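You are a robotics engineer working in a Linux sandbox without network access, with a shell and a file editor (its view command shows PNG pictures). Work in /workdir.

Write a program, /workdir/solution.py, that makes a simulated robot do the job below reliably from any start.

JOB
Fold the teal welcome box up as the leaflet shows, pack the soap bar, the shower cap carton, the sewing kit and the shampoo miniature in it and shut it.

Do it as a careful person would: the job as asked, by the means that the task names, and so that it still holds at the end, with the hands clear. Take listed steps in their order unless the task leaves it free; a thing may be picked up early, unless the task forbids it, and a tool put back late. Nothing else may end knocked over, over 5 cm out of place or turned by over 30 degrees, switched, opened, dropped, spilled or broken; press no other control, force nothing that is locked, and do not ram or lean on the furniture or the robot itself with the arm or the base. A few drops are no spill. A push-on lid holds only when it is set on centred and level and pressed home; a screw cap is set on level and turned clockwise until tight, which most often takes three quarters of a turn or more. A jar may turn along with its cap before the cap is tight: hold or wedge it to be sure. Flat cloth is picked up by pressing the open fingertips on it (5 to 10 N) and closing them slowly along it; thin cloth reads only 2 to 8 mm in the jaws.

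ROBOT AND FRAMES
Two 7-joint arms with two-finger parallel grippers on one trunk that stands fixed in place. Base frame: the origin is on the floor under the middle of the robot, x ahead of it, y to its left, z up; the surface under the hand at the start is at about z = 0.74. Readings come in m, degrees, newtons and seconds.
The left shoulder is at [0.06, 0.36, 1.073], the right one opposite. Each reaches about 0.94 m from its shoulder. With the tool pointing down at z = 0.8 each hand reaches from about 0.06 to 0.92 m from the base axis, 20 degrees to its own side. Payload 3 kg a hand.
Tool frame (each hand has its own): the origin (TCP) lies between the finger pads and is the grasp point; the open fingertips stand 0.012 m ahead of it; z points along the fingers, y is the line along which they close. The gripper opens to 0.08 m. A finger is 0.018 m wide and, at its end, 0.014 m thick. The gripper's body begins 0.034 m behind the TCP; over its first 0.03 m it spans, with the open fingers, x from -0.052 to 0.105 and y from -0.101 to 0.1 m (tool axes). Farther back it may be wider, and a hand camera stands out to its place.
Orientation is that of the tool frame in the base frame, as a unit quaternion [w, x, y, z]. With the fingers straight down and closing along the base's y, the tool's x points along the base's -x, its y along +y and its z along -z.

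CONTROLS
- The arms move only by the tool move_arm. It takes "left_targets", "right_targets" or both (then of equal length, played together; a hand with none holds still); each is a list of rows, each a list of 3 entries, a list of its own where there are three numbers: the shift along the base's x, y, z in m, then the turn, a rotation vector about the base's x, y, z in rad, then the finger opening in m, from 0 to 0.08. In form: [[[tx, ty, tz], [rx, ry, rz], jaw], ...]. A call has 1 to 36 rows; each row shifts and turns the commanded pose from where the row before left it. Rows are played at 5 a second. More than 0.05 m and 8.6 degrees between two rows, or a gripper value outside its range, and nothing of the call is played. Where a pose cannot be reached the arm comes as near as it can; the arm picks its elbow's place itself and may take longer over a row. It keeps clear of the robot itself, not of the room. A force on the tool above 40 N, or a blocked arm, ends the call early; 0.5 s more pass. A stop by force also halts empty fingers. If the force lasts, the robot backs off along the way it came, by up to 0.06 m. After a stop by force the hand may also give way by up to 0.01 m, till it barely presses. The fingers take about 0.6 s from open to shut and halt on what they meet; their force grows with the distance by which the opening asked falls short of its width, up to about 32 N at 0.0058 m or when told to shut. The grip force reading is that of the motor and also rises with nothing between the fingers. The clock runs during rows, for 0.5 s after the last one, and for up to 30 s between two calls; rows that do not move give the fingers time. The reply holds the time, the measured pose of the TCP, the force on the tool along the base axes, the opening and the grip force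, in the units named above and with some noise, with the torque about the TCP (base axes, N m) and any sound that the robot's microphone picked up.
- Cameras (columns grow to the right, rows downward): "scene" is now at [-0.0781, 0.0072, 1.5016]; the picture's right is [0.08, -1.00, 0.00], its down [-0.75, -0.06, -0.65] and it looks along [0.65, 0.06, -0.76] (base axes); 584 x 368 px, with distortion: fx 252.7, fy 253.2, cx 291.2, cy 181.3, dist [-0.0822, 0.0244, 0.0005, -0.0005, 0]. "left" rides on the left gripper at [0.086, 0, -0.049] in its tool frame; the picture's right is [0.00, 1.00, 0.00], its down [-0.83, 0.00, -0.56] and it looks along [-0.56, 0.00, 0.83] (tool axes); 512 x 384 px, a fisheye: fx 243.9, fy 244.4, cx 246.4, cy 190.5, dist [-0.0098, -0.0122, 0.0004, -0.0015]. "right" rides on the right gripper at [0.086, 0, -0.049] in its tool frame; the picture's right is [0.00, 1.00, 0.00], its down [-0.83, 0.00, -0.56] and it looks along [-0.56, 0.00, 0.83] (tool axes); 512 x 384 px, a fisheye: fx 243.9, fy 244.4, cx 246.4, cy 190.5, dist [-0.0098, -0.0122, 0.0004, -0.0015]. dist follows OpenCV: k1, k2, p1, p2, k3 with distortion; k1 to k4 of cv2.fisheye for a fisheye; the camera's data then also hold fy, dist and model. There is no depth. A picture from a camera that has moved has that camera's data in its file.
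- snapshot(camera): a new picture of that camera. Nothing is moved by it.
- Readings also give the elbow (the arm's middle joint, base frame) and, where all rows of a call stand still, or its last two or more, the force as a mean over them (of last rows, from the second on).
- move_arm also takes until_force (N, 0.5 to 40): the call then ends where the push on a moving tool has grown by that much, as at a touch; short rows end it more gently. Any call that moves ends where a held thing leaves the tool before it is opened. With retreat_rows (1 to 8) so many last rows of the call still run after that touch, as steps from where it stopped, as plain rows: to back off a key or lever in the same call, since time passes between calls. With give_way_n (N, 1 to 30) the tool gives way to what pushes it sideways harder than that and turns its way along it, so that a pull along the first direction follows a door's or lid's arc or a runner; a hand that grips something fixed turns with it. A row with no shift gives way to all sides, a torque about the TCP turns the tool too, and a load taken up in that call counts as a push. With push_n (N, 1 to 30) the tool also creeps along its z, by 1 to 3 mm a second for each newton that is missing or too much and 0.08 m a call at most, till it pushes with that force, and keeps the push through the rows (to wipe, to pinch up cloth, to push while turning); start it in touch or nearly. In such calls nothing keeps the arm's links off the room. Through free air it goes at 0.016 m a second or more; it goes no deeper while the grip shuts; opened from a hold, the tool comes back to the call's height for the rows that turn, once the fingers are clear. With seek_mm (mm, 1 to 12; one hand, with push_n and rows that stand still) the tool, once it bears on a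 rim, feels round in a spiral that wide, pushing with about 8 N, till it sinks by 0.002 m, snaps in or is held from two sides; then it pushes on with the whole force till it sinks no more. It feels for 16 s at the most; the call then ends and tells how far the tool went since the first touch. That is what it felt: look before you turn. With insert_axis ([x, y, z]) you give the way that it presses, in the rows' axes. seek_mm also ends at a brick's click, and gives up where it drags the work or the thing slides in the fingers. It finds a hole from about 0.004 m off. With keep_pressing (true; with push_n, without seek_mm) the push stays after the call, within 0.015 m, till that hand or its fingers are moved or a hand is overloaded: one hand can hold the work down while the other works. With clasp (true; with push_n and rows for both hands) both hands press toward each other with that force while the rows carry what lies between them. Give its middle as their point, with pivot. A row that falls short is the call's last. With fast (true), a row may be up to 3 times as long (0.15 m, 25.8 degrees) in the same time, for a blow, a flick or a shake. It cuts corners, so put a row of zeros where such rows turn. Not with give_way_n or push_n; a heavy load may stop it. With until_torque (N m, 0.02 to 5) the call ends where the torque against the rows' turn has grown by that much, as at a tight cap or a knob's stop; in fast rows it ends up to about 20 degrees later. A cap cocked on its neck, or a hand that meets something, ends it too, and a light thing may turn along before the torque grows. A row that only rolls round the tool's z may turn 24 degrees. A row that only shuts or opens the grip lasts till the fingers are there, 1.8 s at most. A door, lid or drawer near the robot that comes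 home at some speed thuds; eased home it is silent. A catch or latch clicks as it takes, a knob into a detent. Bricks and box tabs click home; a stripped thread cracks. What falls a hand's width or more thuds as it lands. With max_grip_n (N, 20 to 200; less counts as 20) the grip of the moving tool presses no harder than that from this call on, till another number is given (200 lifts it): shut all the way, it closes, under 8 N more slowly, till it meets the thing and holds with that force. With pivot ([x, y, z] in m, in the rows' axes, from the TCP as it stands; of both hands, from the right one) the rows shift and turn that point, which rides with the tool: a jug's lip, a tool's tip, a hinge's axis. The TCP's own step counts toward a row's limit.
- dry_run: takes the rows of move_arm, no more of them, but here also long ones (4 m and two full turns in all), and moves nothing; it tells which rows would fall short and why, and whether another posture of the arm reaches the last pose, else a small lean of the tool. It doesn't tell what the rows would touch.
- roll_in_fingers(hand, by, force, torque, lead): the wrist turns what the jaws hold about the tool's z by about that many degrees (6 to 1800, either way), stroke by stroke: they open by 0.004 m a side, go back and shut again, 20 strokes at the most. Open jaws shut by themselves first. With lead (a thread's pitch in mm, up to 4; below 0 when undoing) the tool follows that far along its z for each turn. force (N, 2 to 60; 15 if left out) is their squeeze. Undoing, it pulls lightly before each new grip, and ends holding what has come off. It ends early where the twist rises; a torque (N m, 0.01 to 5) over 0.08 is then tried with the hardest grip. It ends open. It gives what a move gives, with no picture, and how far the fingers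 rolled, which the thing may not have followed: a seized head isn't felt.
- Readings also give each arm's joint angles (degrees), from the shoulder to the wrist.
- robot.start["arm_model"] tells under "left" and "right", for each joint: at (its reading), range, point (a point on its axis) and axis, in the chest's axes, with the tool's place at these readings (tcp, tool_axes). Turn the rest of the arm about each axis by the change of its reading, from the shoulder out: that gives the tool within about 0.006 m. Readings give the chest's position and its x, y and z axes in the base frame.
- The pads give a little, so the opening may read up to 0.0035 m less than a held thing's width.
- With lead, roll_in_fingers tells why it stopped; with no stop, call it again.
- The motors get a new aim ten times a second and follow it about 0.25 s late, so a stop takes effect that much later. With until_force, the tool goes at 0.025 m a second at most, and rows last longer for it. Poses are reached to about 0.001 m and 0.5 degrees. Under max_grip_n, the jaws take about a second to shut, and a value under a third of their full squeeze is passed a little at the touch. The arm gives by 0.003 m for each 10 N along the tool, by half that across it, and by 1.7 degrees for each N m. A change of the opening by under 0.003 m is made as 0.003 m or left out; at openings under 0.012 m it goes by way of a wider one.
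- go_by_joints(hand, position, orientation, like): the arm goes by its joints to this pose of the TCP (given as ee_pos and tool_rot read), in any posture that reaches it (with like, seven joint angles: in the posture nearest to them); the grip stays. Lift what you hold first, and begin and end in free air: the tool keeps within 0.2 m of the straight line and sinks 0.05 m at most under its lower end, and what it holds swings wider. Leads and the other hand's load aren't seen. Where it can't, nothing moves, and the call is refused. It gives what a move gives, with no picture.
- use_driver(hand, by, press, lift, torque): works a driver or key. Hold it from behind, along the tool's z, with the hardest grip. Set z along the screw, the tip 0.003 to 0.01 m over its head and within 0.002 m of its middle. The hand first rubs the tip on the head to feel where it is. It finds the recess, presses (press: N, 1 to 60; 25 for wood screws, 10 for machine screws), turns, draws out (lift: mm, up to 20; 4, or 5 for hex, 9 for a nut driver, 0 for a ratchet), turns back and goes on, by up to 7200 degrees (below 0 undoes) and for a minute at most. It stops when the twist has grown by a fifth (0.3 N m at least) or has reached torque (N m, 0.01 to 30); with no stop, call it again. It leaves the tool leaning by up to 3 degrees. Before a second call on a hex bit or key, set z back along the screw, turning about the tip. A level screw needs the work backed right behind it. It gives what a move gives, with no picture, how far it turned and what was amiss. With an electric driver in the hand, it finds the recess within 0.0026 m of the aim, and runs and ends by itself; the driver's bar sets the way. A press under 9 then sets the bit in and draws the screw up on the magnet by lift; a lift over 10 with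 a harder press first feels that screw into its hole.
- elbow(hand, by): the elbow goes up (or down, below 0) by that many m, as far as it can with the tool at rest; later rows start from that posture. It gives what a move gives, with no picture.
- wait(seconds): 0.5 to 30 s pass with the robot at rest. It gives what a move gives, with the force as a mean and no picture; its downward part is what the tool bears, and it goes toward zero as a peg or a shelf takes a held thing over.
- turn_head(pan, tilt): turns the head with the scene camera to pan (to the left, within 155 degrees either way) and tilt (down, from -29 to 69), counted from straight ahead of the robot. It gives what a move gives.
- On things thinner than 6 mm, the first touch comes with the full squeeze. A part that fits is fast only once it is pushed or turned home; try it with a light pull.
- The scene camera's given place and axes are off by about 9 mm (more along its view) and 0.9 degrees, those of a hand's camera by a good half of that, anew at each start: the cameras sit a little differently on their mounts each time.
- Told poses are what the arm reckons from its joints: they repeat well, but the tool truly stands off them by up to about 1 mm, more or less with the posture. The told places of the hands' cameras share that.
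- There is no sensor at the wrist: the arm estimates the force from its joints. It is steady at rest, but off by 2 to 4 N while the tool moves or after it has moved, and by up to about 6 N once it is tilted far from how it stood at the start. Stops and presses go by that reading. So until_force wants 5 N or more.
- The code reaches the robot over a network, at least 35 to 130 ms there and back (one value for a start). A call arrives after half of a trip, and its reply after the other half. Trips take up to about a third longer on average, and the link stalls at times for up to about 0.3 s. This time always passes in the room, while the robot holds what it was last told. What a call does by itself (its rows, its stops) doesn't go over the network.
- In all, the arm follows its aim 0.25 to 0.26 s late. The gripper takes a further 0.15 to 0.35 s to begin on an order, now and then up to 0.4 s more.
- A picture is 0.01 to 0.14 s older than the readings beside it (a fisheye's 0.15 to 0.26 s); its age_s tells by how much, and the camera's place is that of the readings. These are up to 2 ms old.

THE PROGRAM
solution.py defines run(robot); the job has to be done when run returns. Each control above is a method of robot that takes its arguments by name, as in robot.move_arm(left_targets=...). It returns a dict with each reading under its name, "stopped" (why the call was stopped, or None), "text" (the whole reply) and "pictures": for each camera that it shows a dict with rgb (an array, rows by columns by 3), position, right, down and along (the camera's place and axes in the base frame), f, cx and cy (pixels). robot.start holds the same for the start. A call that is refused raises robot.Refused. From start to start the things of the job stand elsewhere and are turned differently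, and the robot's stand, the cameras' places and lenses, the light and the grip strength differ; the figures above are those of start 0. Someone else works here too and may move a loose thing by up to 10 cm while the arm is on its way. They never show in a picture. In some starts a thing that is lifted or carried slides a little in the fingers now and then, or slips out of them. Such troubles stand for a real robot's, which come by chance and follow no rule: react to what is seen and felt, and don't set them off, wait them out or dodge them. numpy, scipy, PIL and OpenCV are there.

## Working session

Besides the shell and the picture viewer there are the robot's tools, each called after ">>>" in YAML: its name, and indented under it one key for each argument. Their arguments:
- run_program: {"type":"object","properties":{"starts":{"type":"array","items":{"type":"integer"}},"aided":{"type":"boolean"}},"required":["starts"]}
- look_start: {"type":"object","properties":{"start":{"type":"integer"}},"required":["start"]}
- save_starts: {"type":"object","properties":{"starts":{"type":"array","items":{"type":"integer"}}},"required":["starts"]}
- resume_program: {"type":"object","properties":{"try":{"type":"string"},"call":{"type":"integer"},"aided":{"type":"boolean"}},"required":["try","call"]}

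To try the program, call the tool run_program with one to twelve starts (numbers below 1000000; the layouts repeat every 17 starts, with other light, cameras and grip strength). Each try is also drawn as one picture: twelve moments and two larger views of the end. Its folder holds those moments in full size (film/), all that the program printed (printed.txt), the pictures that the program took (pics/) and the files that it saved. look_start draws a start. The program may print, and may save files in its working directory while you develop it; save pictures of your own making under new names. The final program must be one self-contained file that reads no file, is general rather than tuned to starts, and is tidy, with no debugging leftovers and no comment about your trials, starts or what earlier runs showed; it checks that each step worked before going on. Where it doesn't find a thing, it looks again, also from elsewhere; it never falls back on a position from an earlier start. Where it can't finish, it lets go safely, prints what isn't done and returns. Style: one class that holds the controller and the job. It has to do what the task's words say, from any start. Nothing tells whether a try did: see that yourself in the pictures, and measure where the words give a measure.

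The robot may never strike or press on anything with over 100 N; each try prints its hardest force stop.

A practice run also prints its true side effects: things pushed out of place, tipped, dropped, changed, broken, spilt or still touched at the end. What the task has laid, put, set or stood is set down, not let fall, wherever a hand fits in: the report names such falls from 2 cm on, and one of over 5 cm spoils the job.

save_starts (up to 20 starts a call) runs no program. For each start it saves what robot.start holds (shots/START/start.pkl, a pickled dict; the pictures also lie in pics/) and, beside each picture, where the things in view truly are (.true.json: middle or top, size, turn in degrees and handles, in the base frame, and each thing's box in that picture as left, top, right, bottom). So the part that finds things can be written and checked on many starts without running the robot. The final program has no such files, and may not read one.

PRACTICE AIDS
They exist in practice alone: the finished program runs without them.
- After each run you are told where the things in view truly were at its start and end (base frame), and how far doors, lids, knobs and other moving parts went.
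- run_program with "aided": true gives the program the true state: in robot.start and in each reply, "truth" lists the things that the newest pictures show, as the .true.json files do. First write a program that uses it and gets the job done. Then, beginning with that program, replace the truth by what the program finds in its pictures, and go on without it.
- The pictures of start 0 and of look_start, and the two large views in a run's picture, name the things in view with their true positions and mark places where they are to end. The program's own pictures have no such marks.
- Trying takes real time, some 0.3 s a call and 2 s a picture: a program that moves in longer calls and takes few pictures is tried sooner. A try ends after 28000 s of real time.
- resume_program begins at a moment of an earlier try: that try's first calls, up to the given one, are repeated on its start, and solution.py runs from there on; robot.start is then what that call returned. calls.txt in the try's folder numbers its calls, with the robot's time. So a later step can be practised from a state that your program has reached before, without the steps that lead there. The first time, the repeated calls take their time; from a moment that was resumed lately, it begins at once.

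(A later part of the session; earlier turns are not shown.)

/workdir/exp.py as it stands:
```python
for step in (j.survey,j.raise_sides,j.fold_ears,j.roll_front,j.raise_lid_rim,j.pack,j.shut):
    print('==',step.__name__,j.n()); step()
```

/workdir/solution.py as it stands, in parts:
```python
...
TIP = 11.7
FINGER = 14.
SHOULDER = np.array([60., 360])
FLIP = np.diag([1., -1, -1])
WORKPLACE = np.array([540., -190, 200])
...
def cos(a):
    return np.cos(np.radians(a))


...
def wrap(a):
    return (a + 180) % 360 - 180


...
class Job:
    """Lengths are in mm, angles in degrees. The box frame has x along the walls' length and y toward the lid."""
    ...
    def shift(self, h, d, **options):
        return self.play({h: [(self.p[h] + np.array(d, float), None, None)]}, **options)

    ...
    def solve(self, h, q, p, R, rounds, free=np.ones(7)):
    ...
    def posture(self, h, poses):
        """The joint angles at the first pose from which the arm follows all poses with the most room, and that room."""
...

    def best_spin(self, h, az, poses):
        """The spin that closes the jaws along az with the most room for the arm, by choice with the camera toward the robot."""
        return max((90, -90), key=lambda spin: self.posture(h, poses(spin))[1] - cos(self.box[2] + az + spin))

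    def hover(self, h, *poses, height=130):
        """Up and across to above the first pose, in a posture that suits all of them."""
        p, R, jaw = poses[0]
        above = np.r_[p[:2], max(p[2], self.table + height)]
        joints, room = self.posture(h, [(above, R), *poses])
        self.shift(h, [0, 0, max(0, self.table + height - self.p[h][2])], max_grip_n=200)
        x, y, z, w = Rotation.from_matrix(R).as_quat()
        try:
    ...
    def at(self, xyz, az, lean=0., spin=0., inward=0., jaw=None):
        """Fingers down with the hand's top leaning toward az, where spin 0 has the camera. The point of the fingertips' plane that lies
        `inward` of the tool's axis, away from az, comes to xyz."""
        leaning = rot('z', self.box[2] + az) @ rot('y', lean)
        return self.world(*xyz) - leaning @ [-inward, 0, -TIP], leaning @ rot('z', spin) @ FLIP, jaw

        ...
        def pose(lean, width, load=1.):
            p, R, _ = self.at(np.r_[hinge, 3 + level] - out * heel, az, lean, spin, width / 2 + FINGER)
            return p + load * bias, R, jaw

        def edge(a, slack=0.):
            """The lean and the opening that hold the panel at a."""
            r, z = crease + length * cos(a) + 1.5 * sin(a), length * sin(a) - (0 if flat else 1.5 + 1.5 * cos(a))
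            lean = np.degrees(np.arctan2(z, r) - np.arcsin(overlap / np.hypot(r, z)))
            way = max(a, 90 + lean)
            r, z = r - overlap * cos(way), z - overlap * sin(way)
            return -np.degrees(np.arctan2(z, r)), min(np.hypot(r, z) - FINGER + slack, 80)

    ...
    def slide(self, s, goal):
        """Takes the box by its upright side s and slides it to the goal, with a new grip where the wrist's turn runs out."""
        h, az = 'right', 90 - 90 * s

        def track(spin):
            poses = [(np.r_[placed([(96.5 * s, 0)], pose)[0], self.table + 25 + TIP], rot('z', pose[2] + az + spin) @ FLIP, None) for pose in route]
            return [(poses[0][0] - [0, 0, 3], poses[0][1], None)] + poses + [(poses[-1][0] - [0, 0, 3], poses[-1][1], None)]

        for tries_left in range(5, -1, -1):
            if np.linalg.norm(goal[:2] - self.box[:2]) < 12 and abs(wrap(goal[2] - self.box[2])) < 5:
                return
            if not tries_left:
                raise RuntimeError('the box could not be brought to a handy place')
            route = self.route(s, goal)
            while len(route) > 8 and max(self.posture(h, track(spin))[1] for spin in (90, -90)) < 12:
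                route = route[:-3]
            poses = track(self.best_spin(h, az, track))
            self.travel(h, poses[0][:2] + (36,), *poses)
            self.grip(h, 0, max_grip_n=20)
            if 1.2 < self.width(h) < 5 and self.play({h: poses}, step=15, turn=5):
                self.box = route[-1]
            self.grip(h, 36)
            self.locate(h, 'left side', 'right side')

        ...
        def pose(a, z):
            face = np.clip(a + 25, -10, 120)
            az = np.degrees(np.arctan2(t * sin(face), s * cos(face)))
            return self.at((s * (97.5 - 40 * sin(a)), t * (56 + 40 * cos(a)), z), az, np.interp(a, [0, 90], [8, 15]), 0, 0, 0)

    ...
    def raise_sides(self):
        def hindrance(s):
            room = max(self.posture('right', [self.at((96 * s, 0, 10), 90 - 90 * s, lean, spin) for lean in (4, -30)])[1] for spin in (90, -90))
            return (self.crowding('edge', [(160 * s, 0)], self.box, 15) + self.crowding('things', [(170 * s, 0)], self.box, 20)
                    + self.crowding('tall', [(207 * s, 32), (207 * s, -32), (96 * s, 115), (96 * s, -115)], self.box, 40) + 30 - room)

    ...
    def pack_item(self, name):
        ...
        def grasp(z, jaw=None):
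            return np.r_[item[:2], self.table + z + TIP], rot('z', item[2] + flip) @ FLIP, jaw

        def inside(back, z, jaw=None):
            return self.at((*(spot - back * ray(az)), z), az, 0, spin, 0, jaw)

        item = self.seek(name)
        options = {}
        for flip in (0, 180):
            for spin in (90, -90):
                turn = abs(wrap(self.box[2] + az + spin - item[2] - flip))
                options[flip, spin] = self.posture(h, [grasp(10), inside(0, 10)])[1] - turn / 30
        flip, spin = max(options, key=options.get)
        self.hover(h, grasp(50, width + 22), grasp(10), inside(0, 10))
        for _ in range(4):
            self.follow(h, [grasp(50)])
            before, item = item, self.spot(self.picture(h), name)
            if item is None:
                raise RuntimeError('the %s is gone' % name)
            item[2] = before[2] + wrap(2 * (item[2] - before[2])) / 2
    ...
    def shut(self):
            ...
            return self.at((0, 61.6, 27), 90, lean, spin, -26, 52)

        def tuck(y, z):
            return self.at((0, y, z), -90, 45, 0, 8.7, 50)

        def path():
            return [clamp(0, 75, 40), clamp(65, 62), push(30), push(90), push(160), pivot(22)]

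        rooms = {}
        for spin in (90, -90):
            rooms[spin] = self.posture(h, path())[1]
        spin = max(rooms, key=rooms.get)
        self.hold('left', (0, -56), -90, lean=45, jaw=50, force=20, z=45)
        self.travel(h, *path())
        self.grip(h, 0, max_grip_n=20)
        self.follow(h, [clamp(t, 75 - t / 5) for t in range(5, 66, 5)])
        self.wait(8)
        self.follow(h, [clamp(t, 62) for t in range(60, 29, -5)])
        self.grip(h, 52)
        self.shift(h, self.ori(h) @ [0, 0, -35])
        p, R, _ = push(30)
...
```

```bash
cd /workdir; sed -n 330,450p solution.py; cat lib.py | head -60; cat lay.py
```

```text
            r, z = r - overlap * cos(way), z - overlap * sin(way)
            return -np.degrees(np.arctan2(z, r)), min(np.hypot(r, z) - FINGER + slack, 80)

        def free(a, slack=0., load=1.):
            lean, width = edge(a, slack)
            return pose(lean, width, load)[:2] + (width,)

        def move(track, gain=0.2, aim=21 if flat else 15):
            self.follow(h, track, step=2, turn=1.5, max_grip_n=20)
            miss = self.force(h) - rot('z', self.box[2]) @ (push * out + [0, 0, aim])
            bias[:] += np.clip(gain * miss * [0.6, 0.6, 1], -3, 3)

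        def dwell(lean, width, load=1.):
            return [pose(lean + d, width, load) for d in (0.1, -0.1, 0.1, 0)]

        spin = self.best_spin(h, az, lambda spin: [self.at((*hinge, 10), az, lean, spin) for lean in (4, edge(min(angle, 110))[0])])
        if flat:
            self.travel(h, brush(length + 7, 4), pose(*edge(angle)))
            self.play({h: [brush(length + 7, -2.5)]}, step=2)
            level = self.pos(h)[2] - brush(0, 0)[0][2]
            self.play({h: [brush(length + 7, level + 1), brush(length + 1, level + 0.7), brush(length - 3, level + 0.7)]}, step=2)
            if push < 5:
                self.box[:2] = self.world(*(-3 * out))[:2]
            lean = 1.8
            move([pose(2.5, jaw, 0), pose(lean, jaw)], 0.35)
        else:
            lean = edge(start)[0]
            self.travel(h, pose(lean, jaw, -1), pose(*edge(min(angle, 110))))
            move([pose(lean, jaw)], 0.35)
        if start < 40:
            for _ in range(6):
                move([pose(lean, self.width(h) - 1)], 0.35)
                jaw -= 3.01
                move(dwell(lean, self.width(h) - 1))
                if self.squeeze(h) > (6 if flat else 2):
                    break
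            crease += self.width(h) - edge(start)[1] - (0 if flat else 1)
            top = min(angle, 40)
            angles = start + (top - start) * np.linspace(0, 1, round((top - start) / 4.4) + 1) ** 0.8
            for a0, a in zip(angles, angles[1:]):
                track = []
                if self.squeeze(h) - 2.5 * (edge(a0)[1] - edge(a)[1]) < (5 if flat else 1):
                    jaw -= 3.01
                    track = dwell(*edge(a0))[:3]
                move(track + [pose(*edge(a))])
                self.trace.append('%.0f' % self.squeeze(h))
                if flat and self.squeeze(h) < 1.5:
                    raise RuntimeError('the edge slipped off the pad')
        if flat:
            self.wait(6)
            lean, jaw = edge(angle)[0], self.width(h)
            track = []
            for load in (0.8, 0.5):
                jaw = min(jaw + 3.01, 80)
                track += dwell(lean, jaw, load)
            self.play({h: track + [pose(lean, jaw, -0.5)]}, step=3)
        else:
            for part in np.array_split(np.arange(max(start, 40) + 3, angle + 0.1, 3), 4):
                move([free(a) for a in part], aim=13)
            self.wait(10)
            rest = 0.55 * angle
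            back = [free(a) for a in np.linspace(angle, rest, 12)[1:]]
            self.play({h: back + [free(rest, 4, 0.9), free(rest, 8, 0.7), free(rest, 8, 0.5), free(rest, 8, 0)]}, step=5)

    def set_panel(self, h, names, goal, hinge, az, length, push=8):
        """Works a panel until it stands at the goal by itself; a crease keeps about 0.6 of the angle that it was held at."""
        for tries_left in range(8, -1, -1):
            start = sum(self.angle[n] for n in names)
            if start >= goal - 5:
                return
            if not tries_left:
                raise RuntimeError('the %s does not stay up' % names[0])
            angle = 36 + start / 2 if start < 11 or goal < 30 else min(goal / 0.585, 120 if start < 25 and length > 40 else 176)
            try:
                self.fold_panel(h, np.array(hinge), az, length, start, angle, push)
            except RuntimeError as trouble:
                print('%s: %s' % (names[0], trouble))
            self.locate(h, *names)

    def workplace(self, s=0):
        """The pose nearest to the handiest one that leaves room for the work, and for raising side s if that is given."""
        shifts = np.moveaxis(np.mgrid[-40:81:5, -70:41:5, 0:1], 0, -1).reshape(-1, 3)
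        poses = WORKPLACE + shifts
        table = mirrored([(96, 59), (96, -59), (146, 165), (9, 262), (9, -168)]) + [(160 * s, 0)]
        low = mirrored(HALF_BLANK + [(20, -255), (101, -170), (160, -80)])
        high = mirrored([(193, 133), (193, 197), (240, 73), (240, -73), (101, 300)])
        cost = (self.crowding('edge', table, poses, 12 if s else 0) ** 2 + self.crowding('things', low, poses, 15) ** 2
                + self.crowding('tall', high, poses, 15) ** 2 + (0.01 if s else 0.15) * (shifts ** 2).sum(1))
        return poses[np.argmin(cost)]

    def route(self, s, goal):
        """Box poses from here to the goal that keep clear: a slide, a turn about the blank's middle, and a slide."""
        here, there = placed([(0, 45)], [self.box, goal])[:, 0]
        turn = wrap(goal[2] - self.box[2])
        t = np.linspace(0, 1, 21)
        routes = []
        for way in (turn, turn - np.copysign(360, turn)):
            yaw = self.box[2] + way * np.interp(t, [0.2, 0.8], [0, 1])
            for via in there + np.moveaxis(np.mgrid[-120:121:30, -150:121:30], 0, -1).reshape(-1, 2):
                middle = np.transpose([np.interp(t, [0, 0.2, 0.8, 1], [a, b, b, c]) for a, b, c in zip(here, via, there)])
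                routes.append(np.c_[middle - 45 * ray(yaw + 90).T, yaw])
        routes = np.array(routes)
        hand = [(197 * s, 32), (197 * s, -32), (96 * s, 115), (96 * s, -115)]
        cost = (self.crowding('things', mirrored(HALF_BLANK), routes, 25) ** 2 + self.crowding('tall', hand, routes, 25) ** 2
                + 0.1 * self.crowding('edge', [(0, 45)], routes, 120) ** 2).sum(1)
        return routes[np.argmin(cost + np.linalg.norm(np.diff(routes, axis=1), axis=2).sum(1))]

    def slide(self, s, goal):
        """Takes the box by its upright side s and slides it to the goal, with a new grip where the wrist's turn runs out."""
        h, az = 'right', 90 - 90 * s

        def track(spin):
            poses = [(np.r_[placed([(96.5 * s, 0)], pose)[0], self.table + 25 + TIP], rot('z', pose[2] + az + spin) @ FLIP, None) for pose in route]
            return [(poses[0][0] - [0, 0, 3], poses[0][1], None)] + poses + [(poses[-1][0] - [0, 0, 3], poses[-1][1], None)]

        for tries_left in range(5, -1, -1):
            if np.linalg.norm(goal[:2] - self.box[:2]) < 12 and abs(wrap(goal[2] - self.box[2])) < 5:
                return
            if not tries_left:
                raise RuntimeError('the box could not be brought to a handy place')
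            route = self.route(s, goal)
import numpy as np, cv2, os, pickle
from scipy.spatial.transform import Rotation as Rot
np.set_printoptions(precision=4, suppress=True, linewidth=160)
def q2R(q): return Rot.from_quat([q[1],q[2],q[3],q[0]]).as_matrix()
def R2q(R):
    q=Rot.from_matrix(R).as_quat(); return [q[3],q[0],q[1],q[2]]
def rx(a): return Rot.from_euler('x',a,degrees=True).as_matrix()
def ry(a): return Rot.from_euler('y',a,degrees=True).as_matrix()
def rz(a): return Rot.from_euler('z',a,degrees=True).as_matrix()
DOWN=np.diag([-1.,1,-1])
class C:
    def __init__(s,robot):
        s.r=robot; s.last=robot.start; s.sync()
        s.jaw={h:min(0.08,max(0,s.last[h+'_grip_width'])) for h in('left','right')}
    def sync(s):
        s.p={h:np.array(s.last[h+'_ee_pos']) for h in('left','right')}
        s.R={h:q2R(s.last[h+'_tool_rot']) for h in('left','right')}
    def go(s,h,p=None,R=None,jaw=None,step=0.03,ang=7,**kw):
        p=s.p[h] if p is None else np.array(p,float); R=s.R[h] if R is None else R
        jaw=s.jaw[h] if jaw is None else jaw
        d=p-s.p[h]; w=Rot.from_matrix(R@s.R[h].T).as_rotvec()
        n=int(max(1,np.ceil(np.linalg.norm(d)/step),np.ceil(np.degrees(np.linalg.norm(w))/ang)))
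        rows=[[list(d/n),list(w/n),jaw]]*n
        for i in range(0,n,36):
            s.last=s.r.move_arm(**{h+'_targets':rows[i:i+36]},**kw)
            if s.last['stopped']: break
        s.jaw[h]=jaw; s.p[h]=p; s.R[h]=R
        if s.last['stopped']: s.sync()
        return s.last
def project(pic,P):
    P=np.asarray(P,float)-np.asarray(pic['position'])
    x=P@np.asarray(pic['right']); y=P@np.asarray(pic['down']); z=P@np.asarray(pic['along'])
    k=pic['dist']
    if pic['model']=='fisheye':
        r=np.hypot(x,y)+1e-12; t=np.arctan2(r,z); t2=t*t
        td=t*(1+t2*(k[0]+t2*(k[1]+t2*(k[2]+t2*k[3])))); u=x/r*td; v=y/r*td
    else:
        a=x/z; b=y/z; r2=a*a+b*b; g=1+r2*(k[0]+r2*(k[1]+r2*k[4]))
        u=a*g+2*k[2]*a*b+k[3]*(r2+2*a*a); v=b*g+k[2]*(r2+2*b*b)+2*k[3]*a*b
    return np.stack([pic['f']*u+pic['cx'],pic['fy']*v+pic['cy']],-1)
def loadpic(path):
    import json
    d=json.load(open(path.replace('.png','.json'))); d['rgb']=cv2.imread(path)[:,:,::-1].copy(); return d
def ortho(pic,c,yaw,xr,yr,res=0.0005,z=0.743):
    X,Y=np.meshgrid(np.arange(xr[0],xr[1],res),np.arange(yr[1],yr[0],-res))
    P=np.stack([X,Y,0*X],-1)@rz(yaw).T+np.array([c[0],c[1],z])
    uv=project(pic,P).astype(np.float32)
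    return cv2.remap(pic['rgb'],uv[...,0],uv[...,1],cv2.INTER_CUBIC)
def show(r,h,tag=''):
    print(tag,f"t={r['time_s']:.1f}",h[0],'p',np.array(r[h+'_ee_pos']),'F',r[h+'_ft_force'],'w',r[h+'_grip_width'],r[h+'_grasp_force'],(r['stopped'] or '')[:75], [l for l in r['text'].split('\n') if 'sound' in l or 'hear' in l] or '')
def truth(robot,cam='scene',tag=''):
    r=robot.snapshot(camera=cam); T={t['name'].replace('teal welcome box','').strip():t for t in r['truth']}
    b=T.get('')
    print(tag,'TRUTH',(b['centre'],b['yaw'],b['tilt']) if b else None,{''.join(w[0] for w in n.split())+('' if n not in('lid',) else 'id'):t['now'] for n,t in T.items() if 'now' in t and abs(t['now'])>0.25})
    return T
FL=np.diag([1.,-1,-1])
def path(c,tr,step=0.03,ang=7,**kw):
    """tr: {hand:[(p,R,jaw),...]} equal lengths, absolute poses"""
    hs=list(tr); n=len(tr[hs[0]]); rows={h:[] for h in hs}
    cur={h:(c.p[h].copy(),c.R[h],c.jaw[h]) for h in hs}
import json,glob,numpy as np,cv2
from lib import rz
half=[(0,-146),(36,-146),(36,-149.2),(71,-149.2),(71,-146),(90,-146),(93,-107),(96.5,-100),(100.3,-100),(100.3,-109.5),(125.5,-109.5),(135.5,-89.5),(135.5,-56),(137.7,-56),(137.7,56),(135.5,56),(135.5,103.3),(100.3,103.3),(93,106.5),(100,108.5),(111.5,119),(124.7,141.5),(124.7,188),(93.5,201),(87,209),(75,240),(0,240)]
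OUT=np.array(half+[(-x,y) for x,y in half[::-1]])
def things(i):
    T={}
    for f in sorted(glob.glob(f'shots/{i}/pics/*.true.json')):
        for t in json.load(open(f))['things']: T[t['name']]=t
    return T
if __name__=='__main__':
  tiles=[]
  for i in range(17):
    T=things(i); im=np.full((260,420,3),255,np.uint8)
    def poly(P,c): cv2.polylines(im,[np.int32(np.c_[(560-P[:,1])/3,(1000-P[:,0])/3])],True,c,1)
    b=T['teal welcome box']; poly(OUT@rz(b['yaw'])[:2,:2].T+np.array(b['centre'][:2])*1000,(128,128,0))
    for n,t in T.items():
        if 'size' in t and 'centre' in t:
            s=np.array(t['size'][:2])*500; poly(np.array([(1,1),(1,-1),(-1,-1),(-1,1)])*s@rz(t['yaw'])[:2,:2].T+np.array(t['centre'][:2])*1000,(0,0,200))
    poly(OUT@rz(170)[:2,:2].T+np.array([520,-200]),(190,190,190))
    cv2.putText(im,str(i),(5,20),0,0.6,(0,0,0),1); cv2.rectangle(im,(0,0),(419,259),(0,0,0))
    print(i,[ (n,t['centre'][:2],t['yaw']) for n,t in T.items() if n in('amenity tray',) or 'leaf' in n], [n for n in T if 'teal' not in n and n not in('amenity tray','soap bar','sewing kit','shampoo miniature','shower cap carton') and 'leaf' not in n])
    tiles.append(im)
  tiles+=[tiles[0]*0+255]*3
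  cv2.imwrite('/tmp/lay.png',np.vstack([np.hstack(tiles[r*4:r*4+4]) for r in range(5)]))
```

```bash
cd /workdir; sed -n 318,332p solution.py; for i in 13 9 5 12; do echo == $i; timeout 500 python fake.py $i; done
```

```text
        def brush(r, z):
            return self.at(np.r_[hinge, z + FINGER * sin(4)] + out * r, az, 4, spin, -jaw / 2, jaw)

        def pose(lean, width, load=1.):
            p, R, _ = self.at(np.r_[hinge, 3 + level] - out * heel, az, lean, spin, width / 2 + FINGER)
            return p + load * bias, R, jaw

        def edge(a, slack=0.):
            """The lean and the opening that hold the panel at a."""
            r, z = crease + length * cos(a) + 1.5 * sin(a), length * sin(a) - (0 if flat else 1.5 + 1.5 * cos(a))
            lean = np.degrees(np.arctan2(z, r) - np.arcsin(overlap / np.hypot(r, z)))
            way = max(a, 90 + lean)
            r, z = r - overlap * cos(way), z - overlap * sin(way)
            return -np.degrees(np.arctan2(z, r)), min(np.hypot(r, z) - FINGER + slack, 80)

== 13
   posture #61 ['raise_sides', 'slide'] right [ -49.    3.   59.  153.   -6.   26. -224.] room -15 [ -49.    3.   59.  153.   -6.   26. -224.]
   posture #120 ['fold_ears', 'fold_ear'] right [ -4.  -8.  12. 168.  10.  12. -12.] room 6 [ -4.  -8.  12. 168.  10.  12. -12.]
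   posture #476 ['shut', 'hold'] left [  40.   34.   15.  107.  109.    7. -128.] room 9 [  40.   34.   15.  107.  109.    7. -128.]
#534 locate ('back wall', 'lid') [ 520. -210. -160.]
end #536 0.0 real 2

== 9
   posture #39 ['set_panel', 'fold_panel'] right [ 13.  31.  11. 106.  -8.  44.  99.] room 3 [ 13.  31.  11. 106.  -8.  44.  99.]
   posture #130 ['fold_ears', 'fold_ear'] right [ -2.  -5.  11. 165.   5.  12.  -5.] room 9 [ -2.  -5.  11. 165.   5.  12.  -5.]
#544 locate ('back wall', 'lid') [ 540. -190. -160.]
end #546 0.0 real 2

== 5
   posture #131 ['fold_ears', 'fold_ear'] right [ -2.  -6.  11. 165.   5.  12.  -5.] room 9 [ -2.  -6.  11. 165.   5.  12.  -5.]
   posture #487 ['shut', 'hold'] left [  37.   33.   14.  109.  106.    9. -127.] room 12 [  37.   33.   14.  109.  106.    9. -127.]
#545 locate ('back wall', 'lid') [ 535. -190. -160.]
end #547 0.0 real 2

== 12
   posture #131 ['fold_ears', 'fold_ear'] right [  2.  -7.  11. 167.   5.  12.  -1.] room 7 [  2.  -7.  11. 167.   5.  12.  -1.]
   posture #487 ['shut', 'hold'] left [  37.   30.   14.  113.  112.   10. -132.] room 7 [  37.   30.   14.  113.  112.   10. -132.]
#545 locate ('back wall', 'lid') [ 520. -170. -160.]
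end #547 0.0 real 2
```

```bash
cd /workdir; python - <<'E'
import re
s=open('solution.py').read()
s=s.replace("""        spin = self.best_spin(h, az, lambda spin: [self.at((*hinge, 10), az, lean, spin) for lean in (4, edge(min(angle, 110))[0])])
""","""        rooms = {}
        for spin in (90, -90):
            rooms[spin] = self.room(h, [pose(edge(a)[0], edge(a)[1]) for a in (start, min(angle, 110))]) - cos(self.box[2] + az + spin)
        spin = max(rooms, key=rooms.get)
""")
s=s.replace("""    def best_spin(self, h, az, poses):
        \"\"\"The spin that closes the jaws along az with the most room for the arm, by choice with the camera toward the robot.\"\"\"
        return max((90, -90), key=lambda spin: self.posture(h, poses(spin))[1] - cos(self.box[2] + az + spin))

    def hover(self, h, *poses, height=130):
        \"\"\"Up and across to above the first pose, in a posture that suits all of them.\"\"\"
        p, R, jaw = poses[0]
        above = np.r_[p[:2], max(p[2], self.table + height)]
        joints, room = self.posture(h, [(above, R), *poses])
        self.shift(h, [0, 0, max(0, self.table + height - self.p[h][2])], max_grip_n=200)
""","""    def above(self, pose):
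        return np.r_[pose[0][:2], max(pose[0][2], self.table + HOVER)], pose[1]

    def room(self, h, poses):
        return self.posture(h, [self.above(poses[0]), *poses])[1]

    def hover(self, h, *poses):
        \"\"\"Up and across to above the first pose, in a posture that suits all of them.\"\"\"
        (above, R), jaw = self.above(poses[0]), poses[0][2]
        joints, room = self.posture(h, [(above, R), *poses])
        self.shift(h, [0, 0, max(0, self.table + HOVER - self.p[h][2])], max_grip_n=200)
""")
s=s.replace("FINGER = 14.\n","FINGER = 14.\nHOVER = 130.\n")
s=s.replace("""            while len(route) > 8 and max(self.posture(h, track(spin))[1] for spin in (90, -90)) < 12:
                route = route[:-3]
            poses = track(self.best_spin(h, az, track))
""","""            while len(route) > 8 and max(self.room(h, track(spin)) for spin in (90, -90)) < 12:
                route = route[:-3]
            print('rooms', len(route), [self.room(h, track(spin)) for spin in (90, -90)], route[0], route[-1])
            poses = max(track(90), track(-90), key=lambda poses: self.room(h, poses))
""")
s=s.replace("room = max(self.posture('right', [self.at((96 * s, 0, 10), 90 - 90 * s, lean, spin) for lean in (4, -30)])[1] for spin in (90, -90))","room = max(self.room('right', [self.at((96 * s, 0, 10), 90 - 90 * s, lean, spin) for lean in (4, -30)]) for spin in (90, -90))")
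s=s.replace("self.posture(h, [grasp(10), inside(0, 10)])[1]","self.room(h, [grasp(10), inside(0, 10)])").replace("self.posture(h, path())[1]","self.room(h, path())")
open('solution.py','w').write(s)
E
for i in 13 9 1 5; do echo == $i; timeout 500 python fake.py $i; grep rooms log.txt; done
```

```text
== 13
   posture #39 ['set_panel', 'fold_panel'] right [-12.  22.  10. 121.  -6.  38. -57.] room 10 [-12.  22.  10. 121.  -6.  38. -57.]
   posture #73 ['set_panel', 'fold_panel'] right [  8.  23.  10. 119.  -6.  39.  93.] room -4 [  8.  23.  10. 119.  -6.  39.  93.]
   posture #120 ['fold_ears', 'fold_ear'] right [ -4.  -8.  12. 168.  10.  12. -12.] room 6 [ -4.  -8.  12. 168.  10.  12. -12.]
   posture #476 ['shut', 'hold'] left [  40.   34.   15.  107.  109.    7. -128.] room 9 [  40.   34.   15.  107.  109.    7. -128.]
#534 locate ('back wall', 'lid') [ 520. -210. -160.]
end #536 0.0 real 2

rooms 21 [np.float64(1.4225464919522892), np.float64(16.507047440700916)] [ 550.  -324.8  -30.8] [ 520. -210. -160.]
== 9
   posture #39 ['set_panel', 'fold_panel'] right [ 13.  31.  11. 106.  -8.  44.  99.] room 3 [ 13.  31.  11. 106.  -8.  44.  99.]
   posture #130 ['fold_ears', 'fold_ear'] right [ -2.  -5.  11. 165.   5.  12.  -5.] room 9 [ -2.  -5.  11. 165.   5.  12.  -5.]
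#544 locate ('back wall', 'lid') [ 540. -190. -160.]
end #546 0.0 real 2

rooms 21 [np.float64(29.997793484100832), np.float64(29.997794441904336)] [ 553.  -142.6 -160.8] [ 580. -190. -160.]
rooms 21 [np.float64(22.30493080123526), np.float64(22.083699445092464)] [ 580. -190. -160.] [ 540. -190. -160.]
== 1
   posture #39 ['set_panel', 'fold_panel'] right [  3.  40.  12.  91. -10.  51.  88.] room 11 [  3.  40.  12.  91. -10.  51.  88.]
   posture #73 ['set_panel', 'fold_panel'] right [ 10.  27.  10. 113.  -7.  41.  94.] room -1 [ 10.  27.  10. 113.  -7.  41.  94.]
   posture #120 ['fold_ears', 'fold_ear'] right [ -2.  -5.  11. 165.   5.  12.  -5.] room 9 [ -2.  -5.  11. 165.   5.  12.  -5.]
#534 locate ('back wall', 'lid') [ 540. -190.  200.]
end #536 0.0 real 2

rooms 21 [np.float64(26.726936634111922), np.float64(-7.357269866435445)] [ 643.2 -240.3   21. ] [ 540. -190.  200.]
== 5
   posture #131 ['fold_ears', 'fold_ear'] right [ -2.  -6.  11. 165.   5.  12.  -5.] room 9 [ -2.  -6.  11. 165.   5.  12.  -5.]
   posture #487 ['shut', 'hold'] left [  37.   33.   14.  109.  106.    9. -127.] room 12 [  37.   33.   14.  109.  106.    9. -127.]
#545 locate ('back wall', 'lid') [ 535. -190. -160.]
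end #547 0.0 real 2

rooms 21 [np.float64(17.657857234015296), np.float64(-119.63608107528685)] [ 608.  -351.9   -9.4] [ 555. -210. -160.]
rooms 21 [np.float64(19.895592932677687), np.float64(19.884625386134246)] [ 555. -210. -160.] [ 535. -190. -160.]
```

```bash
cd /workdir; sed -i "s/^        spin = max(rooms, key=rooms.get)\n        if flat/XX/" solution.py; python - <<'E'
s=open('/workdir/solution.py').read()
s=s.replace("""        spin = max(rooms, key=rooms.get)
        if flat:""","""        spin = max(rooms, key=rooms.get)
        print('rooms', rooms, az, start, angle, edge(start), edge(min(angle, 110)), self.box)
        if flat:""")
open('/workdir/solution.py','w').write(s)
E
for i in 13 9; do echo == $i; timeout 500 python fake.py $i >/dev/null; grep -E "rooms|posture" log.txt | sed 's/np.float64//g'; done
```

```text
== 13
rooms {90: (9.019177260369972), -90: (30.502610264908466)} 0 0 36.0 ((1.2817230200636736), (61.98098446321947)) ((-18.004118052938576), (59.11894310394368)) [ 552.6 -326.4  -30.8]
rooms {90: (0.8036728207150224), -90: (10.719649643848317)} 0 14 120 ((0.612859724376702), (75.28277166627329)) ((-37.324154330719786), (37.77551237719443)) [ 550.  -324.8  -30.8]
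   posture #39 ['set_panel', 'fold_panel'] right [-12.  22.  10. 121.  -6.  38. -57.] room 10 [-12.  22.  10. 121.  -6.  38. -57.]
rooms 21 [(1.4225464919522892), (16.507047440700916)] [ 550.  -324.8  -30.8] [ 520. -210. -160.]
rooms {90: (-3.7564701431040257), -90: (-4.444242169623073)} 180 14 120 ((0.612859724376702), (75.28277166627329)) ((-37.324154330719786), (37.77551237719443)) [ 520. -210. -160.]
   posture #73 ['set_panel', 'fold_panel'] right [  8.  23.  10. 119.  -6.  39.  93.] room -4 [  8.  23.  10. 119.  -6.  39.  93.]
   posture #120 ['fold_ears', 'fold_ear'] right [ -4.  -8.  12. 168.  10.  12. -12.] room 6 [ -4.  -8.  12. 168.  10.  12. -12.]
rooms {90: (30.91995820943039), -90: (29.04058778410455)} -90 0 36.0 ((1.2817230200636736), (61.98098446321947)) ((-20.229718029305626), (59.24041353165481)) [ 520. -210. -160.]
rooms {90: (23.311644706101767), -90: (29.642593462986373)} 180 0 36.0 ((1.2817230200636736), (61.98098446321947)) ((-13.650033596289337), (59.2007430573141)) [ 520. -210. -160.]
rooms {90: (15.421067676446265), -90: (27.001498899195298)} 180 14 158.97435897435898 ((0.6127798141930554), (75.30606858130697)) ((-25.397201712826465), (42.05340984854965)) [ 520. -210. -160.]
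rooms {90: (21.982769535855823), -90: (22.66239060610951)} 0 0 36.0 ((1.2817230200636736), (61.98098446321947)) ((-13.650033596289337), (59.2007430573141)) [ 520. -210. -160.]
rooms {90: (22.754676859977135), -90: (23.438069080890767)} 0 14 158.97435897435898 ((0.6127798141930554), (75.30606858130697)) ((-25.397201712826465), (42.05340984854965)) [ 520. -210. -160.]
rooms {90: (29.037638803280903), -90: (30.88271581519597)} 90 0 36.0 ((1.2817230200636736), (61.98098446321947)) ((-13.360717343779092), (59.22121849528814)) [ 520. -210. -160.]
rooms {90: (29.04679649829026), -90: (30.917583760843097)} 90 14 94.01709401709402 ((0.6127744883294646), (75.30762149289528)) ((-22.622690995388805), (50.77661367145362)) [ 520. -210. -160.]
   posture #476 ['shut', 'hold'] left [  40.   34.   15.  107.  109.    7. -128.] room 9 [  40.   34.   15.  107.  109.    7. -128.]
== 9
rooms {90: (22.079690908501735), -90: (29.658162936542883)} 180 0 36.0 ((1.2817230200636736), (61.98098446321947)) ((-18.004118052938576), (59.11894310394368)) [ 555.8 -141.6 -160.8]
rooms {90: (3.487181574374349), -90: (2.8233804517573176)} 180 14 120 ((0.612859724376702), (75.28277166627329)) ((-37.324154330719786), (37.77551237719443)) [ 553.  -142.6 -160.8]
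   posture #39 ['set_panel', 'fold_panel'] right [ 13.  31.  11. 106.  -8.  44.  99.] room 3 [ 13.  31.  11. 106.  -8.  44.  99.]
rooms 21 [(29.997793484100832), (29.997794441904336)] [ 553.  -142.6 -160.8] [ 580. -190. -160.]
rooms {90: (23.23254458361162), -90: (23.38825863681035)} 0 14 120 ((0.612859724376702), (75.28277166627329)) ((-37.324154330719786), (37.77551237719443)) [ 580. -190. -160.]
rooms 21 [(22.30493080123526), (22.083699445092464)] [ 580. -190. -160.] [ 540. -190. -160.]
   posture #130 ['fold_ears', 'fold_ear'] right [ -2.  -5.  11. 165.   5.  12.  -5.] room 9 [ -2.  -5.  11. 165.   5.  12.  -5.]
rooms {90: (30.920728159811425), -90: (29.04134844856142)} -90 0 36.0 ((1.2817230200636736), (61.98098446321947)) ((-20.229718029305626), (59.24041353165481)) [ 540. -190. -160.]
rooms {90: (24.241292932608275), -90: (29.609592859419084)} 180 0 36.0 ((1.2817230200636736), (61.98098446321947)) ((-13.650033596289337), (59.2007430573141)) [ 540. -190. -160.]
rooms {90: (16.201468659743824), -90: (24.85246992341216)} 180 14 158.97435897435898 ((0.6127798141930554), (75.30606858130697)) ((-25.397201712826465), (42.05340984854965)) [ 540. -190. -160.]
rooms {90: (22.836767123087096), -90: (23.52510733215938)} 0 0 36.0 ((1.2817230200636736), (61.98098446321947)) ((-13.650033596289337), (59.2007430573141)) [ 540. -190. -160.]
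rooms {90: (23.567582385110956), -90: (24.255785120841118)} 0 14 158.97435897435898 ((0.6127798141930554), (75.30606858130697)) ((-25.397201712826465), (42.05340984854965)) [ 540. -190. -160.]
rooms {90: (29.045024022332406), -90: (30.876519575261444)} 90 0 36.0 ((1.2817230200636736), (61.98098446321947)) ((-13.360717343779092), (59.22121849528814)) [ 540. -190. -160.]
rooms {90: (28.212660981683708), -90: (30.91491428091462)} 90 14 94.01709401709402 ((0.6127744883294646), (75.30762149289528)) ((-22.622690995388805), (50.77661367145362)) [ 540. -190. -160.]
```

```bash
cd /workdir; cat > /tmp/t1.py <<'E'
import sys; sys.path.insert(0,'/workdir')
import pickle,numpy as np,solution as S
np.set_printoptions(precision=0,suppress=True,linewidth=150)
class R: start=pickle.load(open('shots/9/start.pkl','rb'))
j=S.Job(R); 
for box in ([553,-142.6,-160.8],[520,-210,-160],[580,-210,-160]):
  j.box=np.array(box,float)
  for spin in (90,-90):
    poses=[j.at((-96.5+64,0,3),180,l,spin,w/2+14) for l,w in ((0.6,75),(-10,68),(-20,58),(-30,45),(-37.3,37.8))]
    for o in (-20,10,30,60):
        h='right'; side=-1
        p,Rm=j.above(poses[0])
        bearing=np.degrees(np.arctan2(p[1]-side*360,p[0]-60))
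        roll=S.wrap(side*(np.degrees(np.arctan2(Rm[1,0],Rm[0,0]))-bearing)-135)-45
        q=np.array([[-side*bearing-o,35,o,120,o,40,roll]]); q,_=j.solve(h,q,p,Rm,14,np.arange(7)>0); q[:,6]=S.wrap(q[:,6]+45)-45
        out=[q[0]]
        for g,M,_ in poses:
            q,m=j.solve(h,q,g,M,10); out.append(q[0])
        print(box,spin,o,out[0],out[1],out[-1])
E
python /tmp/t1.py
```

```text
[553, -142.6, -160.8] 90 -20 [ 43.  30. -21. 110.  15.  43.  84.] [ 40.  44. -16. 107.  21.  33.  80.] [ 12.  43.  18. 131.  24. -33.  66.]
[553, -142.6, -160.8] 90 10 [ 13.  29.  10. 111.  -7.  42.  99.] [ 15.  42.   8. 108. -11.  31. 101.] [ 41.  43. -19. 132. -11. -31. 113.]
[553, -142.6, -160.8] 90 30 [ -7.  33.  32. 110. -24.  45. 109.] [ -2.  46.  25. 106. -32.  35. 114.] [ 60.  54. -45. 128. -37. -37. 150.]
[553, -142.6, -160.8] 90 60 [-37.  64.  73. 106. -67.  69. 131.] [-31.  72.  62. 102. -75.  61. 133.] [ -41.   63.   58.  122. -133.   36.  181.]
[553, -142.6, -160.8] -90 -20 [ 43.  30. -21. 110.  15.  43. -96.] [  40.   44.  -16.  107.   21.   33. -100.] [  12.   43.   18.  131.   24.  -33. -114.]
[553, -142.6, -160.8] -90 10 [ 13.  29.  11. 111.  -7.  42. -81.] [ 15.  42.   8. 108. -11.  31. -79.] [ 41.  43. -19. 132. -11. -31. -67.]
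[553, -142.6, -160.8] -90 30 [ -7.  33.  32. 110. -24.  45. -71.] [ -2.  46.  25. 106. -32.  35. -66.] [ 61.  54. -45. 128. -37. -37. -30.]
[553, -142.6, -160.8] -90 60 [-37.  64.  73. 106. -67.  69. -49.] [-31.  72.  62. 102. -75.  61. -47.] [ -41.   63.   58.  122. -133.   36.    1.]
[520, -210, -160] 90 -20 [ 38.  22. -20. 123.  12.  38.  80.] [ 34.  37. -14. 120.  20.  26.  74.] [ -8.  43.  29. 141.  19. -40.  59.]
[520, -210, -160] 90 10 [  8.  21.  10. 123.  -6.  37.  92.] [ 10.  36.   7. 120. -10.  25.  95.] [ 26.  39. -10. 142. -10. -38. 100.]
[520, -210, -160] 90 30 [-12.  24.  30. 123. -19.  39. 101.] [ -6.  39.  22. 119. -30.  28. 109.] [ 48.  46. -35. 139. -28. -43. 128.]
[520, -210, -160] 90 60 [-42.  42.  63. 120. -50.  51. 121.] [-31.  53.  48. 116. -61.  43. 127.] [ -38.   46.   46.  128. -145.   22.  201.]
[520, -210, -160] -90 -20 [  38.   22.  -20.  123.   12.   38. -100.] [  34.   37.  -14.  120.   20.   26. -106.] [  -8.   43.   29.  141.   19.  -40. -121.]
[520, -210, -160] -90 10 [  8.  21.  10. 123.  -6.  37. -88.] [ 10.  36.   7. 120. -10.  25. -85.] [ 26.  39. -10. 142. -10. -38. -80.]
[520, -210, -160] -90 30 [-12.  24.  30. 123. -19.  39. -79.] [ -6.  39.  22. 119. -30.  28. -71.] [ 48.  46. -35. 139. -28. -43. -52.]
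[520, -210, -160] -90 60 [-42.  42.  63. 120. -50.  51. -59.] [-31.  53.  48. 116. -61.  43. -53.] [ -38.   46.   46.  128. -145.   22.   21.]
[580, -210, -160] 90 -20 [ 37.  30. -21. 110.  15.  43.  77.] [ 33.  44. -17. 107.  21.  33.  73.] [ -9.  46.  31. 130.  25. -33.  50.]
[580, -210, -160] 90 10 [  7.  29.  11. 110.  -8.  42.  92.] [  8.  43.   8. 107. -11.  32.  94.] [ 19.  42.  -6. 131. -12. -31.  99.]
[580, -210, -160] 90 30 [-13.  33.  32. 109. -24.  45. 102.] [ -8.  46.  25. 106. -32.  36. 107.] [ 41.  48. -33. 128. -36. -36. 133.]
[580, -210, -160] 90 60 [-43.  65.  74. 105. -68.  70. 124.] [-38.  73.  63. 102. -76.  62. 126.] [ -52.   68.   59.  121. -133.   33.  168.]
[580, -210, -160] -90 -20 [  37.   30.  -21.  110.   15.   43. -103.] [  33.   44.  -16.  107.   21.   33. -107.] [  -9.   46.   31.  130.   25.  -33. -130.]
[580, -210, -160] -90 10 [  7.  29.  11. 110.  -8.  42. -88.] [  8.  43.   8. 107. -11.  32. -86.] [ 19.  42.  -6. 131. -12. -31. -81.]
[580, -210, -160] -90 30 [-13.  33.  32. 109. -24.  45. -78.] [ -8.  46.  25. 106. -32.  36. -73.] [ 41.  48. -33. 128. -36. -37. -47.]
[580, -210, -160] -90 60 [-43.  65.  74. 105. -68.  70. -56.] [-38.  73.  63. 102. -76.  62. -54.] [ -52.   68.   59.  121. -133.   33.  -12.]
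```

```bash
cd /workdir; python - <<'E'
s=open('/workdir/solution.py').read()
s=s.replace("""        print('rooms', rooms, az, start, angle, edge(start), edge(min(angle, 110)), self.box)
""","")
s=s.replace("""            print('rooms', len(route), [self.room(h, track(spin)) for spin in (90, -90)], route[0], route[-1])
""","")
s=s.replace("120 if start < 25 and length > 40 else 176","98 if start < 25 and length > 40 else 176")
open('/workdir/solution.py','w').write(s)
E
for i in $(seq 0 16); do echo == $i; timeout 500 python fake.py $i | grep -E "posture|Error" | cut -c1-110; done
```

```text
== 0
   posture #72 ['set_panel', 'fold_panel'] right [ 10.  24.  10. 118.  -7.  39.  94.] room 3 [ 10.  24.  10. 1
   posture #119 ['fold_ears', 'fold_ear'] right [ -2.  -8.  12. 168.   8.  12.  -8.] room 6 [ -2.  -8.  12. 16
   posture #475 ['shut', 'hold'] left [  9.  42.  38. 124.  -9. -17. -30.] room 11 [  9.  42.  38. 124.  -9. -
== 1
   posture #73 ['set_panel', 'fold_panel'] right [ 10.  27.  10. 113.  -7.  41.  94.] room 5 [ 10.  27.  10. 1
   posture #120 ['fold_ears', 'fold_ear'] right [ -2.  -5.  11. 165.   5.  12.  -5.] room 9 [ -2.  -5.  11. 16
== 2
   posture #61 ['raise_sides', 'slide'] right [  21.   12.   10.  138.   -4.   31. -104.] room 11 [  21.   12.
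   posture #72 ['raise_sides', 'slide'] right [  -3.   -9.   11.  166.    4.   23. -132.] room 8 [  -3.   -9. 
   posture #83 ['raise_sides', 'slide'] right [  -3.   -9.   11.  166.    4.   23. -129.] room 8 [  -3.   -9. 
   posture #94 ['raise_sides', 'slide'] right [  -2.   -9.   11.  166.    5.   23. -127.] room 8 [  -2.   -9. 
   posture #105 ['raise_sides', 'slide'] right [  -2.   -9.   11.  166.    5.   23. -124.] room 8 [  -2.   -9.
RuntimeError('the box could not be brought to a handy place') [('<module>', 2), ('raise_sides', 559), ('slide'
== 3
   posture #10 ['survey', 'calibrate', 'view'] right [ 14. -25.  12. 166.   8.  39. -72.] room 8 [ 14. -25.  1
   posture #13 ['survey', 'calibrate', 'view'] right [ 11. -16.  11. 166.   6.  30.   6.] room 8 [ 11. -16.  1
   posture #35 ['set_panel', 'locate', 'view'] right [ 19. -13.  11. 163.   5.  30.  26.] room 11 [ 19. -13.  
   posture #57 ['set_panel', 'locate', 'view'] right [ 19. -13.  11. 163.   5.  30.  26.] room 11 [ 19. -13.  
   posture #73 ['set_panel', 'fold_panel'] right [ 10.  23.  10. 120.  -6.  38.  94.] room 2 [ 10.  23.  10. 1
   posture #120 ['fold_ears', 'fold_ear'] right [ -2.  -9.  13. 170.  10.  12.  -9.] room 4 [ -2.  -9.  13. 17
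   posture #476 ['shut', 'hold'] left [  9.  41.  38. 126.  -8. -18. -30.] room 10 [  9.  41.  38. 126.  -8. -
== 4
   posture #39 ['set_panel', 'fold_panel'] right [  3.  18.  10. 127.  -5.  35. 102.] room -1 [  3.  18.  10. 
   posture #119 ['fold_ears', 'fold_ear'] right [ -2.  -5.  11. 165.   5.  12.  -5.] room 9 [ -2.  -5.  11. 16
== 5
   posture #131 ['fold_ears', 'fold_ear'] right [ -2.  -6.  11. 165.   5.  12.  -5.] room 9 [ -2.  -6.  11. 16
   posture #487 ['shut', 'hold'] left [  37.   33.   14.  109.  106.    9. -127.] room 12 [  37.   33.   14.  
== 6
   posture #96 ['raise_sides', 'calibrate', 'view'] left [ 54.  63.  -0.  44.   0.  71. 114.] room -237 [ 54. 
   posture #119 ['fold_ears', 'fold_ear'] right [-11.  -6.  12. 166.  12.  12. -20.] room 8 [-11.  -6.  12. 16
   posture #452 ['pack', 'pack_item', 'pack_item'] left [  23.   14.   10.  134.   -4.   32. -118.] room -68 [
== 7
   posture #72 ['set_panel', 'fold_panel'] right [  5.  24.  10. 118.  -7.  39.  90.] room 3 [  5.  24.  10. 1
   posture #107 ['raise_sides', 'calibrate', 'view'] left [ 42.  75.  39.  27. -38.  82. 119.] room -111 [ 42.
   posture #130 ['fold_ears', 'fold_ear'] right [ -7.  -5.  12. 165.   9.  12. -14.] room 9 [ -7.  -5.  12. 16
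== 8
   posture #130 ['fold_ears', 'fold_ear'] right [ -2.  -5.  11. 165.   5.  12.  -5.] room 9 [ -2.  -5.  11. 16
== 9
   posture #39 ['set_panel', 'fold_panel'] right [ 23.  31.  -0. 106.   0.  44.  94.] room 10 [ 23.  31.  -0. 
   posture #130 ['fold_ears', 'fold_ear'] right [ -2.  -5.  11. 165.   5.  12.  -5.] room 9 [ -2.  -5.  11. 16
== 10
   posture #73 ['set_panel', 'fold_panel'] right [ 10.  27.  10. 113.  -7.  41.  94.] room 5 [ 10.  27.  10. 1
   posture #120 ['fold_ears', 'fold_ear'] right [ -2.  -5.  11. 165.   5.  12.  -5.] room 9 [ -2.  -5.  11. 16
== 11
   posture #72 ['set_panel', 'fold_panel'] right [  9.  25.  10. 116.  -7.  40.  94.] room 4 [  9.  25.  10. 1
   posture #119 ['fold_ears', 'fold_ear'] right [ -2.  -6.  12. 166.   7.  12.  -7.] room 8 [ -2.  -6.  12. 16
   posture #475 ['shut', 'hold'] left [  38.   33.   15.  108.  108.    8. -127.] room 11 [  38.   33.   15.  
== 12
   posture #131 ['fold_ears', 'fold_ear'] right [  2.  -7.  11. 167.   5.  12.  -1.] room 7 [  2.  -7.  11. 16
   posture #487 ['shut', 'hold'] left [  37.   30.   14.  113.  112.   10. -132.] room 7 [  37.   30.   14.  1
== 13
   posture #73 ['set_panel', 'fold_panel'] right [  8.  23.  10. 119.  -6.  39.  93.] room 2 [  8.  23.  10. 1
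   posture #120 ['fold_ears', 'fold_ear'] right [ -4.  -8.  12. 168.  10.  12. -12.] room 6 [ -4.  -8.  12. 16
   posture #476 ['shut', 'hold'] left [  40.   34.   15.  107.  109.    7. -128.] room 9 [  40.   34.   15.  1
== 14
   posture #16 ['set_panel', 'fold_panel'] right [-12.  -6.  11. 164.  11.  19.  45.] room 10 [-12.  -6.  11. 
   posture #61 ['raise_sides', 'slide'] right [ -40.   -4.   41.  159.    7.   25. -129.] room 10 [ -40.   -4.
   posture #72 ['raise_sides', 'slide'] right [  -2.  -13.   12.  170.    7.   23. -119.] room 4 [  -2.  -13. 
   posture #83 ['raise_sides', 'slide'] right [  -1.  -13.   12.  170.    7.   23. -118.] room 4 [  -1.  -13. 
   posture #141 ['fold_ears', 'fold_ear'] right [  3.  -8.  12. 168.   5.  12.  -0.] room 6 [  3.  -8.  12. 16
   posture #497 ['shut', 'hold'] left [ -3.  45.  53. 128.  20. -19. -63.] room 9 [ -3.  45.  53. 128.  20. -1
== 15
   posture #61 ['raise_sides', 'slide'] right [ 12.   7.  10. 145.  -2.  28.  22.] room 11 [ 12.   7.  10. 145
   posture #68 ['slide', 'locate', 'view'] right [-54. -56.  75. 167.  67.  61. -39.] room 7 [-54. -56.  75. 1
   posture #72 ['raise_sides', 'slide'] right [-21.  -9.  11. 165.   4.  23.  -9.] room 9 [-21.  -9.  11. 165.
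   posture #79 ['slide', 'locate', 'view'] right [-53. -56.  75. 166.  66.  60. -38.] room 8 [-53. -56.  75. 1
   posture #83 ['raise_sides', 'slide'] right [-20. -10.  11. 167.   5.  23.  -4.] room 7 [-20. -10.  11. 167.
   posture #90 ['slide', 'locate', 'view'] right [-53. -55.  74. 166.  66.  59. -37.] room 8 [-53. -55.  74. 1
   posture #94 ['raise_sides', 'slide'] right [-19. -12.  12. 168.   6.  23.   1.] room 6 [-19. -12.  12. 168.
   posture #101 ['slide', 'locate', 'view'] right [-52. -54.  74. 166.  65.  59. -36.] room 8 [-52. -54.  74. 
   posture #105 ['raise_sides', 'slide'] right [ -19.  -13.   12.  170.    7.   23. -174.] room 4 [ -19.  -13.
   posture #112 ['slide', 'locate', 'view'] right [-52. -53.  74. 166.  65.  58. -35.] room 8 [-52. -53.  74. 
RuntimeError('the box could not be brought to a handy place') [('<module>', 2), ('raise_sides', 559), ('slide'
== 16
   posture #10 ['survey', 'calibrate', 'view'] right [ -56.  -66.   69.  165.   63.   73. -131.] room 9 [ -56.
   posture #13 ['survey', 'calibrate', 'view'] right [ -8. -20.  12. 170.   8.  30. -14.] room 4 [ -8. -20.  1
   posture #35 ['set_panel', 'locate', 'view'] right [-48. -50.  73. 165.  63.  56. -31.] room 9 [-48. -50.  7
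   posture #39 ['set_panel', 'fold_panel'] right [ 15.   6.   0. 145.  -0.  29.  76.] room -10 [ 15.   6.   0.
   posture #57 ['set_panel', 'locate', 'view'] right [-48. -50.  73. 165.  63.  56. -31.] room 9 [-48. -50.  7
   posture #72 ['set_panel', 'fold_panel'] right [  9.  -7.  11. 163.   3.  23.  87.] room 11 [  9.  -7.  11. 
   posture #119 ['fold_ears', 'fold_ear'] right [ -3. -11.  14. 172.  13.  12. -12.] room 2 [ -3. -11.  14. 17
   posture #475 ['shut', 'hold'] left [ 11.  41.  40. 126.   0. -19. -37.] room 10 [ 11.  41.  40. 126.   0. -
```

```bash
cd /workdir; python lay.py | cut -c1-200; cat /tmp/maps.py
```

```text
0 [('amenity tray', [0.554, 0.287], 38.0)] []
1 [] []
2 [('amenity tray', [0.654, 0.276], -132.0)] []
3 [('amenity tray', [0.504, 0.232], 28.0), ('box leaflet', [0.847, -0.099], -100.0)] []
4 [('box leaflet', [0.91, -0.265], -88.0), ('amenity tray', [0.604, 0.158], 159.0)] []
5 [('amenity tray', [0.589, 0.106], -53.0)] []
6 [] []
7 [('amenity tray', [0.566, 0.094], -58.0)] []
8 [] []
9 [] []
10 [] []
11 [] []
12 [('amenity tray', [0.603, 0.165], -98.0)] []
13 [] []
14 [('amenity tray', [0.616, 0.096], -30.0)] []
15 [('amenity tray', [0.465, 0.24], -32.0)] []
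16 [('amenity tray', [0.545, 0.107], 97.0), ('box leaflet', [0.842, -0.21], -101.0)] []
import sys; sys.path.insert(0,'/workdir')
import pickle,numpy as np,cv2,lay
from solution import *
tiles=[]
for i in range(17):
    class R: start=pickle.load(open(f'shots/{i}/start.pkl','rb'))
    j=Job(R); pic=dict(R.start['pictures']['scene']); pic.update(origin=np.array(pic['position'])*1000,axes=np.transpose([pic['right'],pic['down'],pic['along']]))
    b=lay.things(i)['teal welcome box']; j.box=np.array([b['centre'][0]*1000,b['centre'][1]*1000,b['yaw']])
    j.chart(pic,j.box)
    grid=MAP_CORNER+CELL*np.moveaxis(np.indices(MAP_CELLS),0,-1)
    im=sample(pic['rgb'],project(pic,np.dstack([grid,np.full(MAP_CELLS,741.)])))[:,:,::-1].copy()
    im[abs(j.maps['edge'])<6]=(255,0,0); im[abs(j.maps['things'])<6]=(0,255,0); im[abs(j.maps['tall'])<6]=(0,0,255)
    g=j.workplace(); r=j.route(1,j.workplace(-1))
    def poly(p,c): cv2.polylines(im,[np.int32((placed(mirrored(HALF_BLANK),p)-MAP_CORNER)[:,::-1]/CELL+.5)],True,c,1)
    for p in r[4:17:4]: poly(p,(255,255,255))
    poly(g,(0,255,255)); print(i,g[:2],j.workplace(1)[:2],j.workplace(-1)[:2],'turn %.0f'%(r[-1,2]-r[0,2]),r[10,:2].round())
    im=cv2.resize(im[::-1,::-1],None,fx=1.3,fy=1.3); cv2.putText(im,str(i),(3,14),0,0.5,(0,255,255),1); tiles.append(im)
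tiles+=[tiles[0]*0]*3
cv2.imwrite('/tmp/a.png',np.vstack([np.hstack(tiles[k:k+4]) for k in range(0,20,4)]))
```

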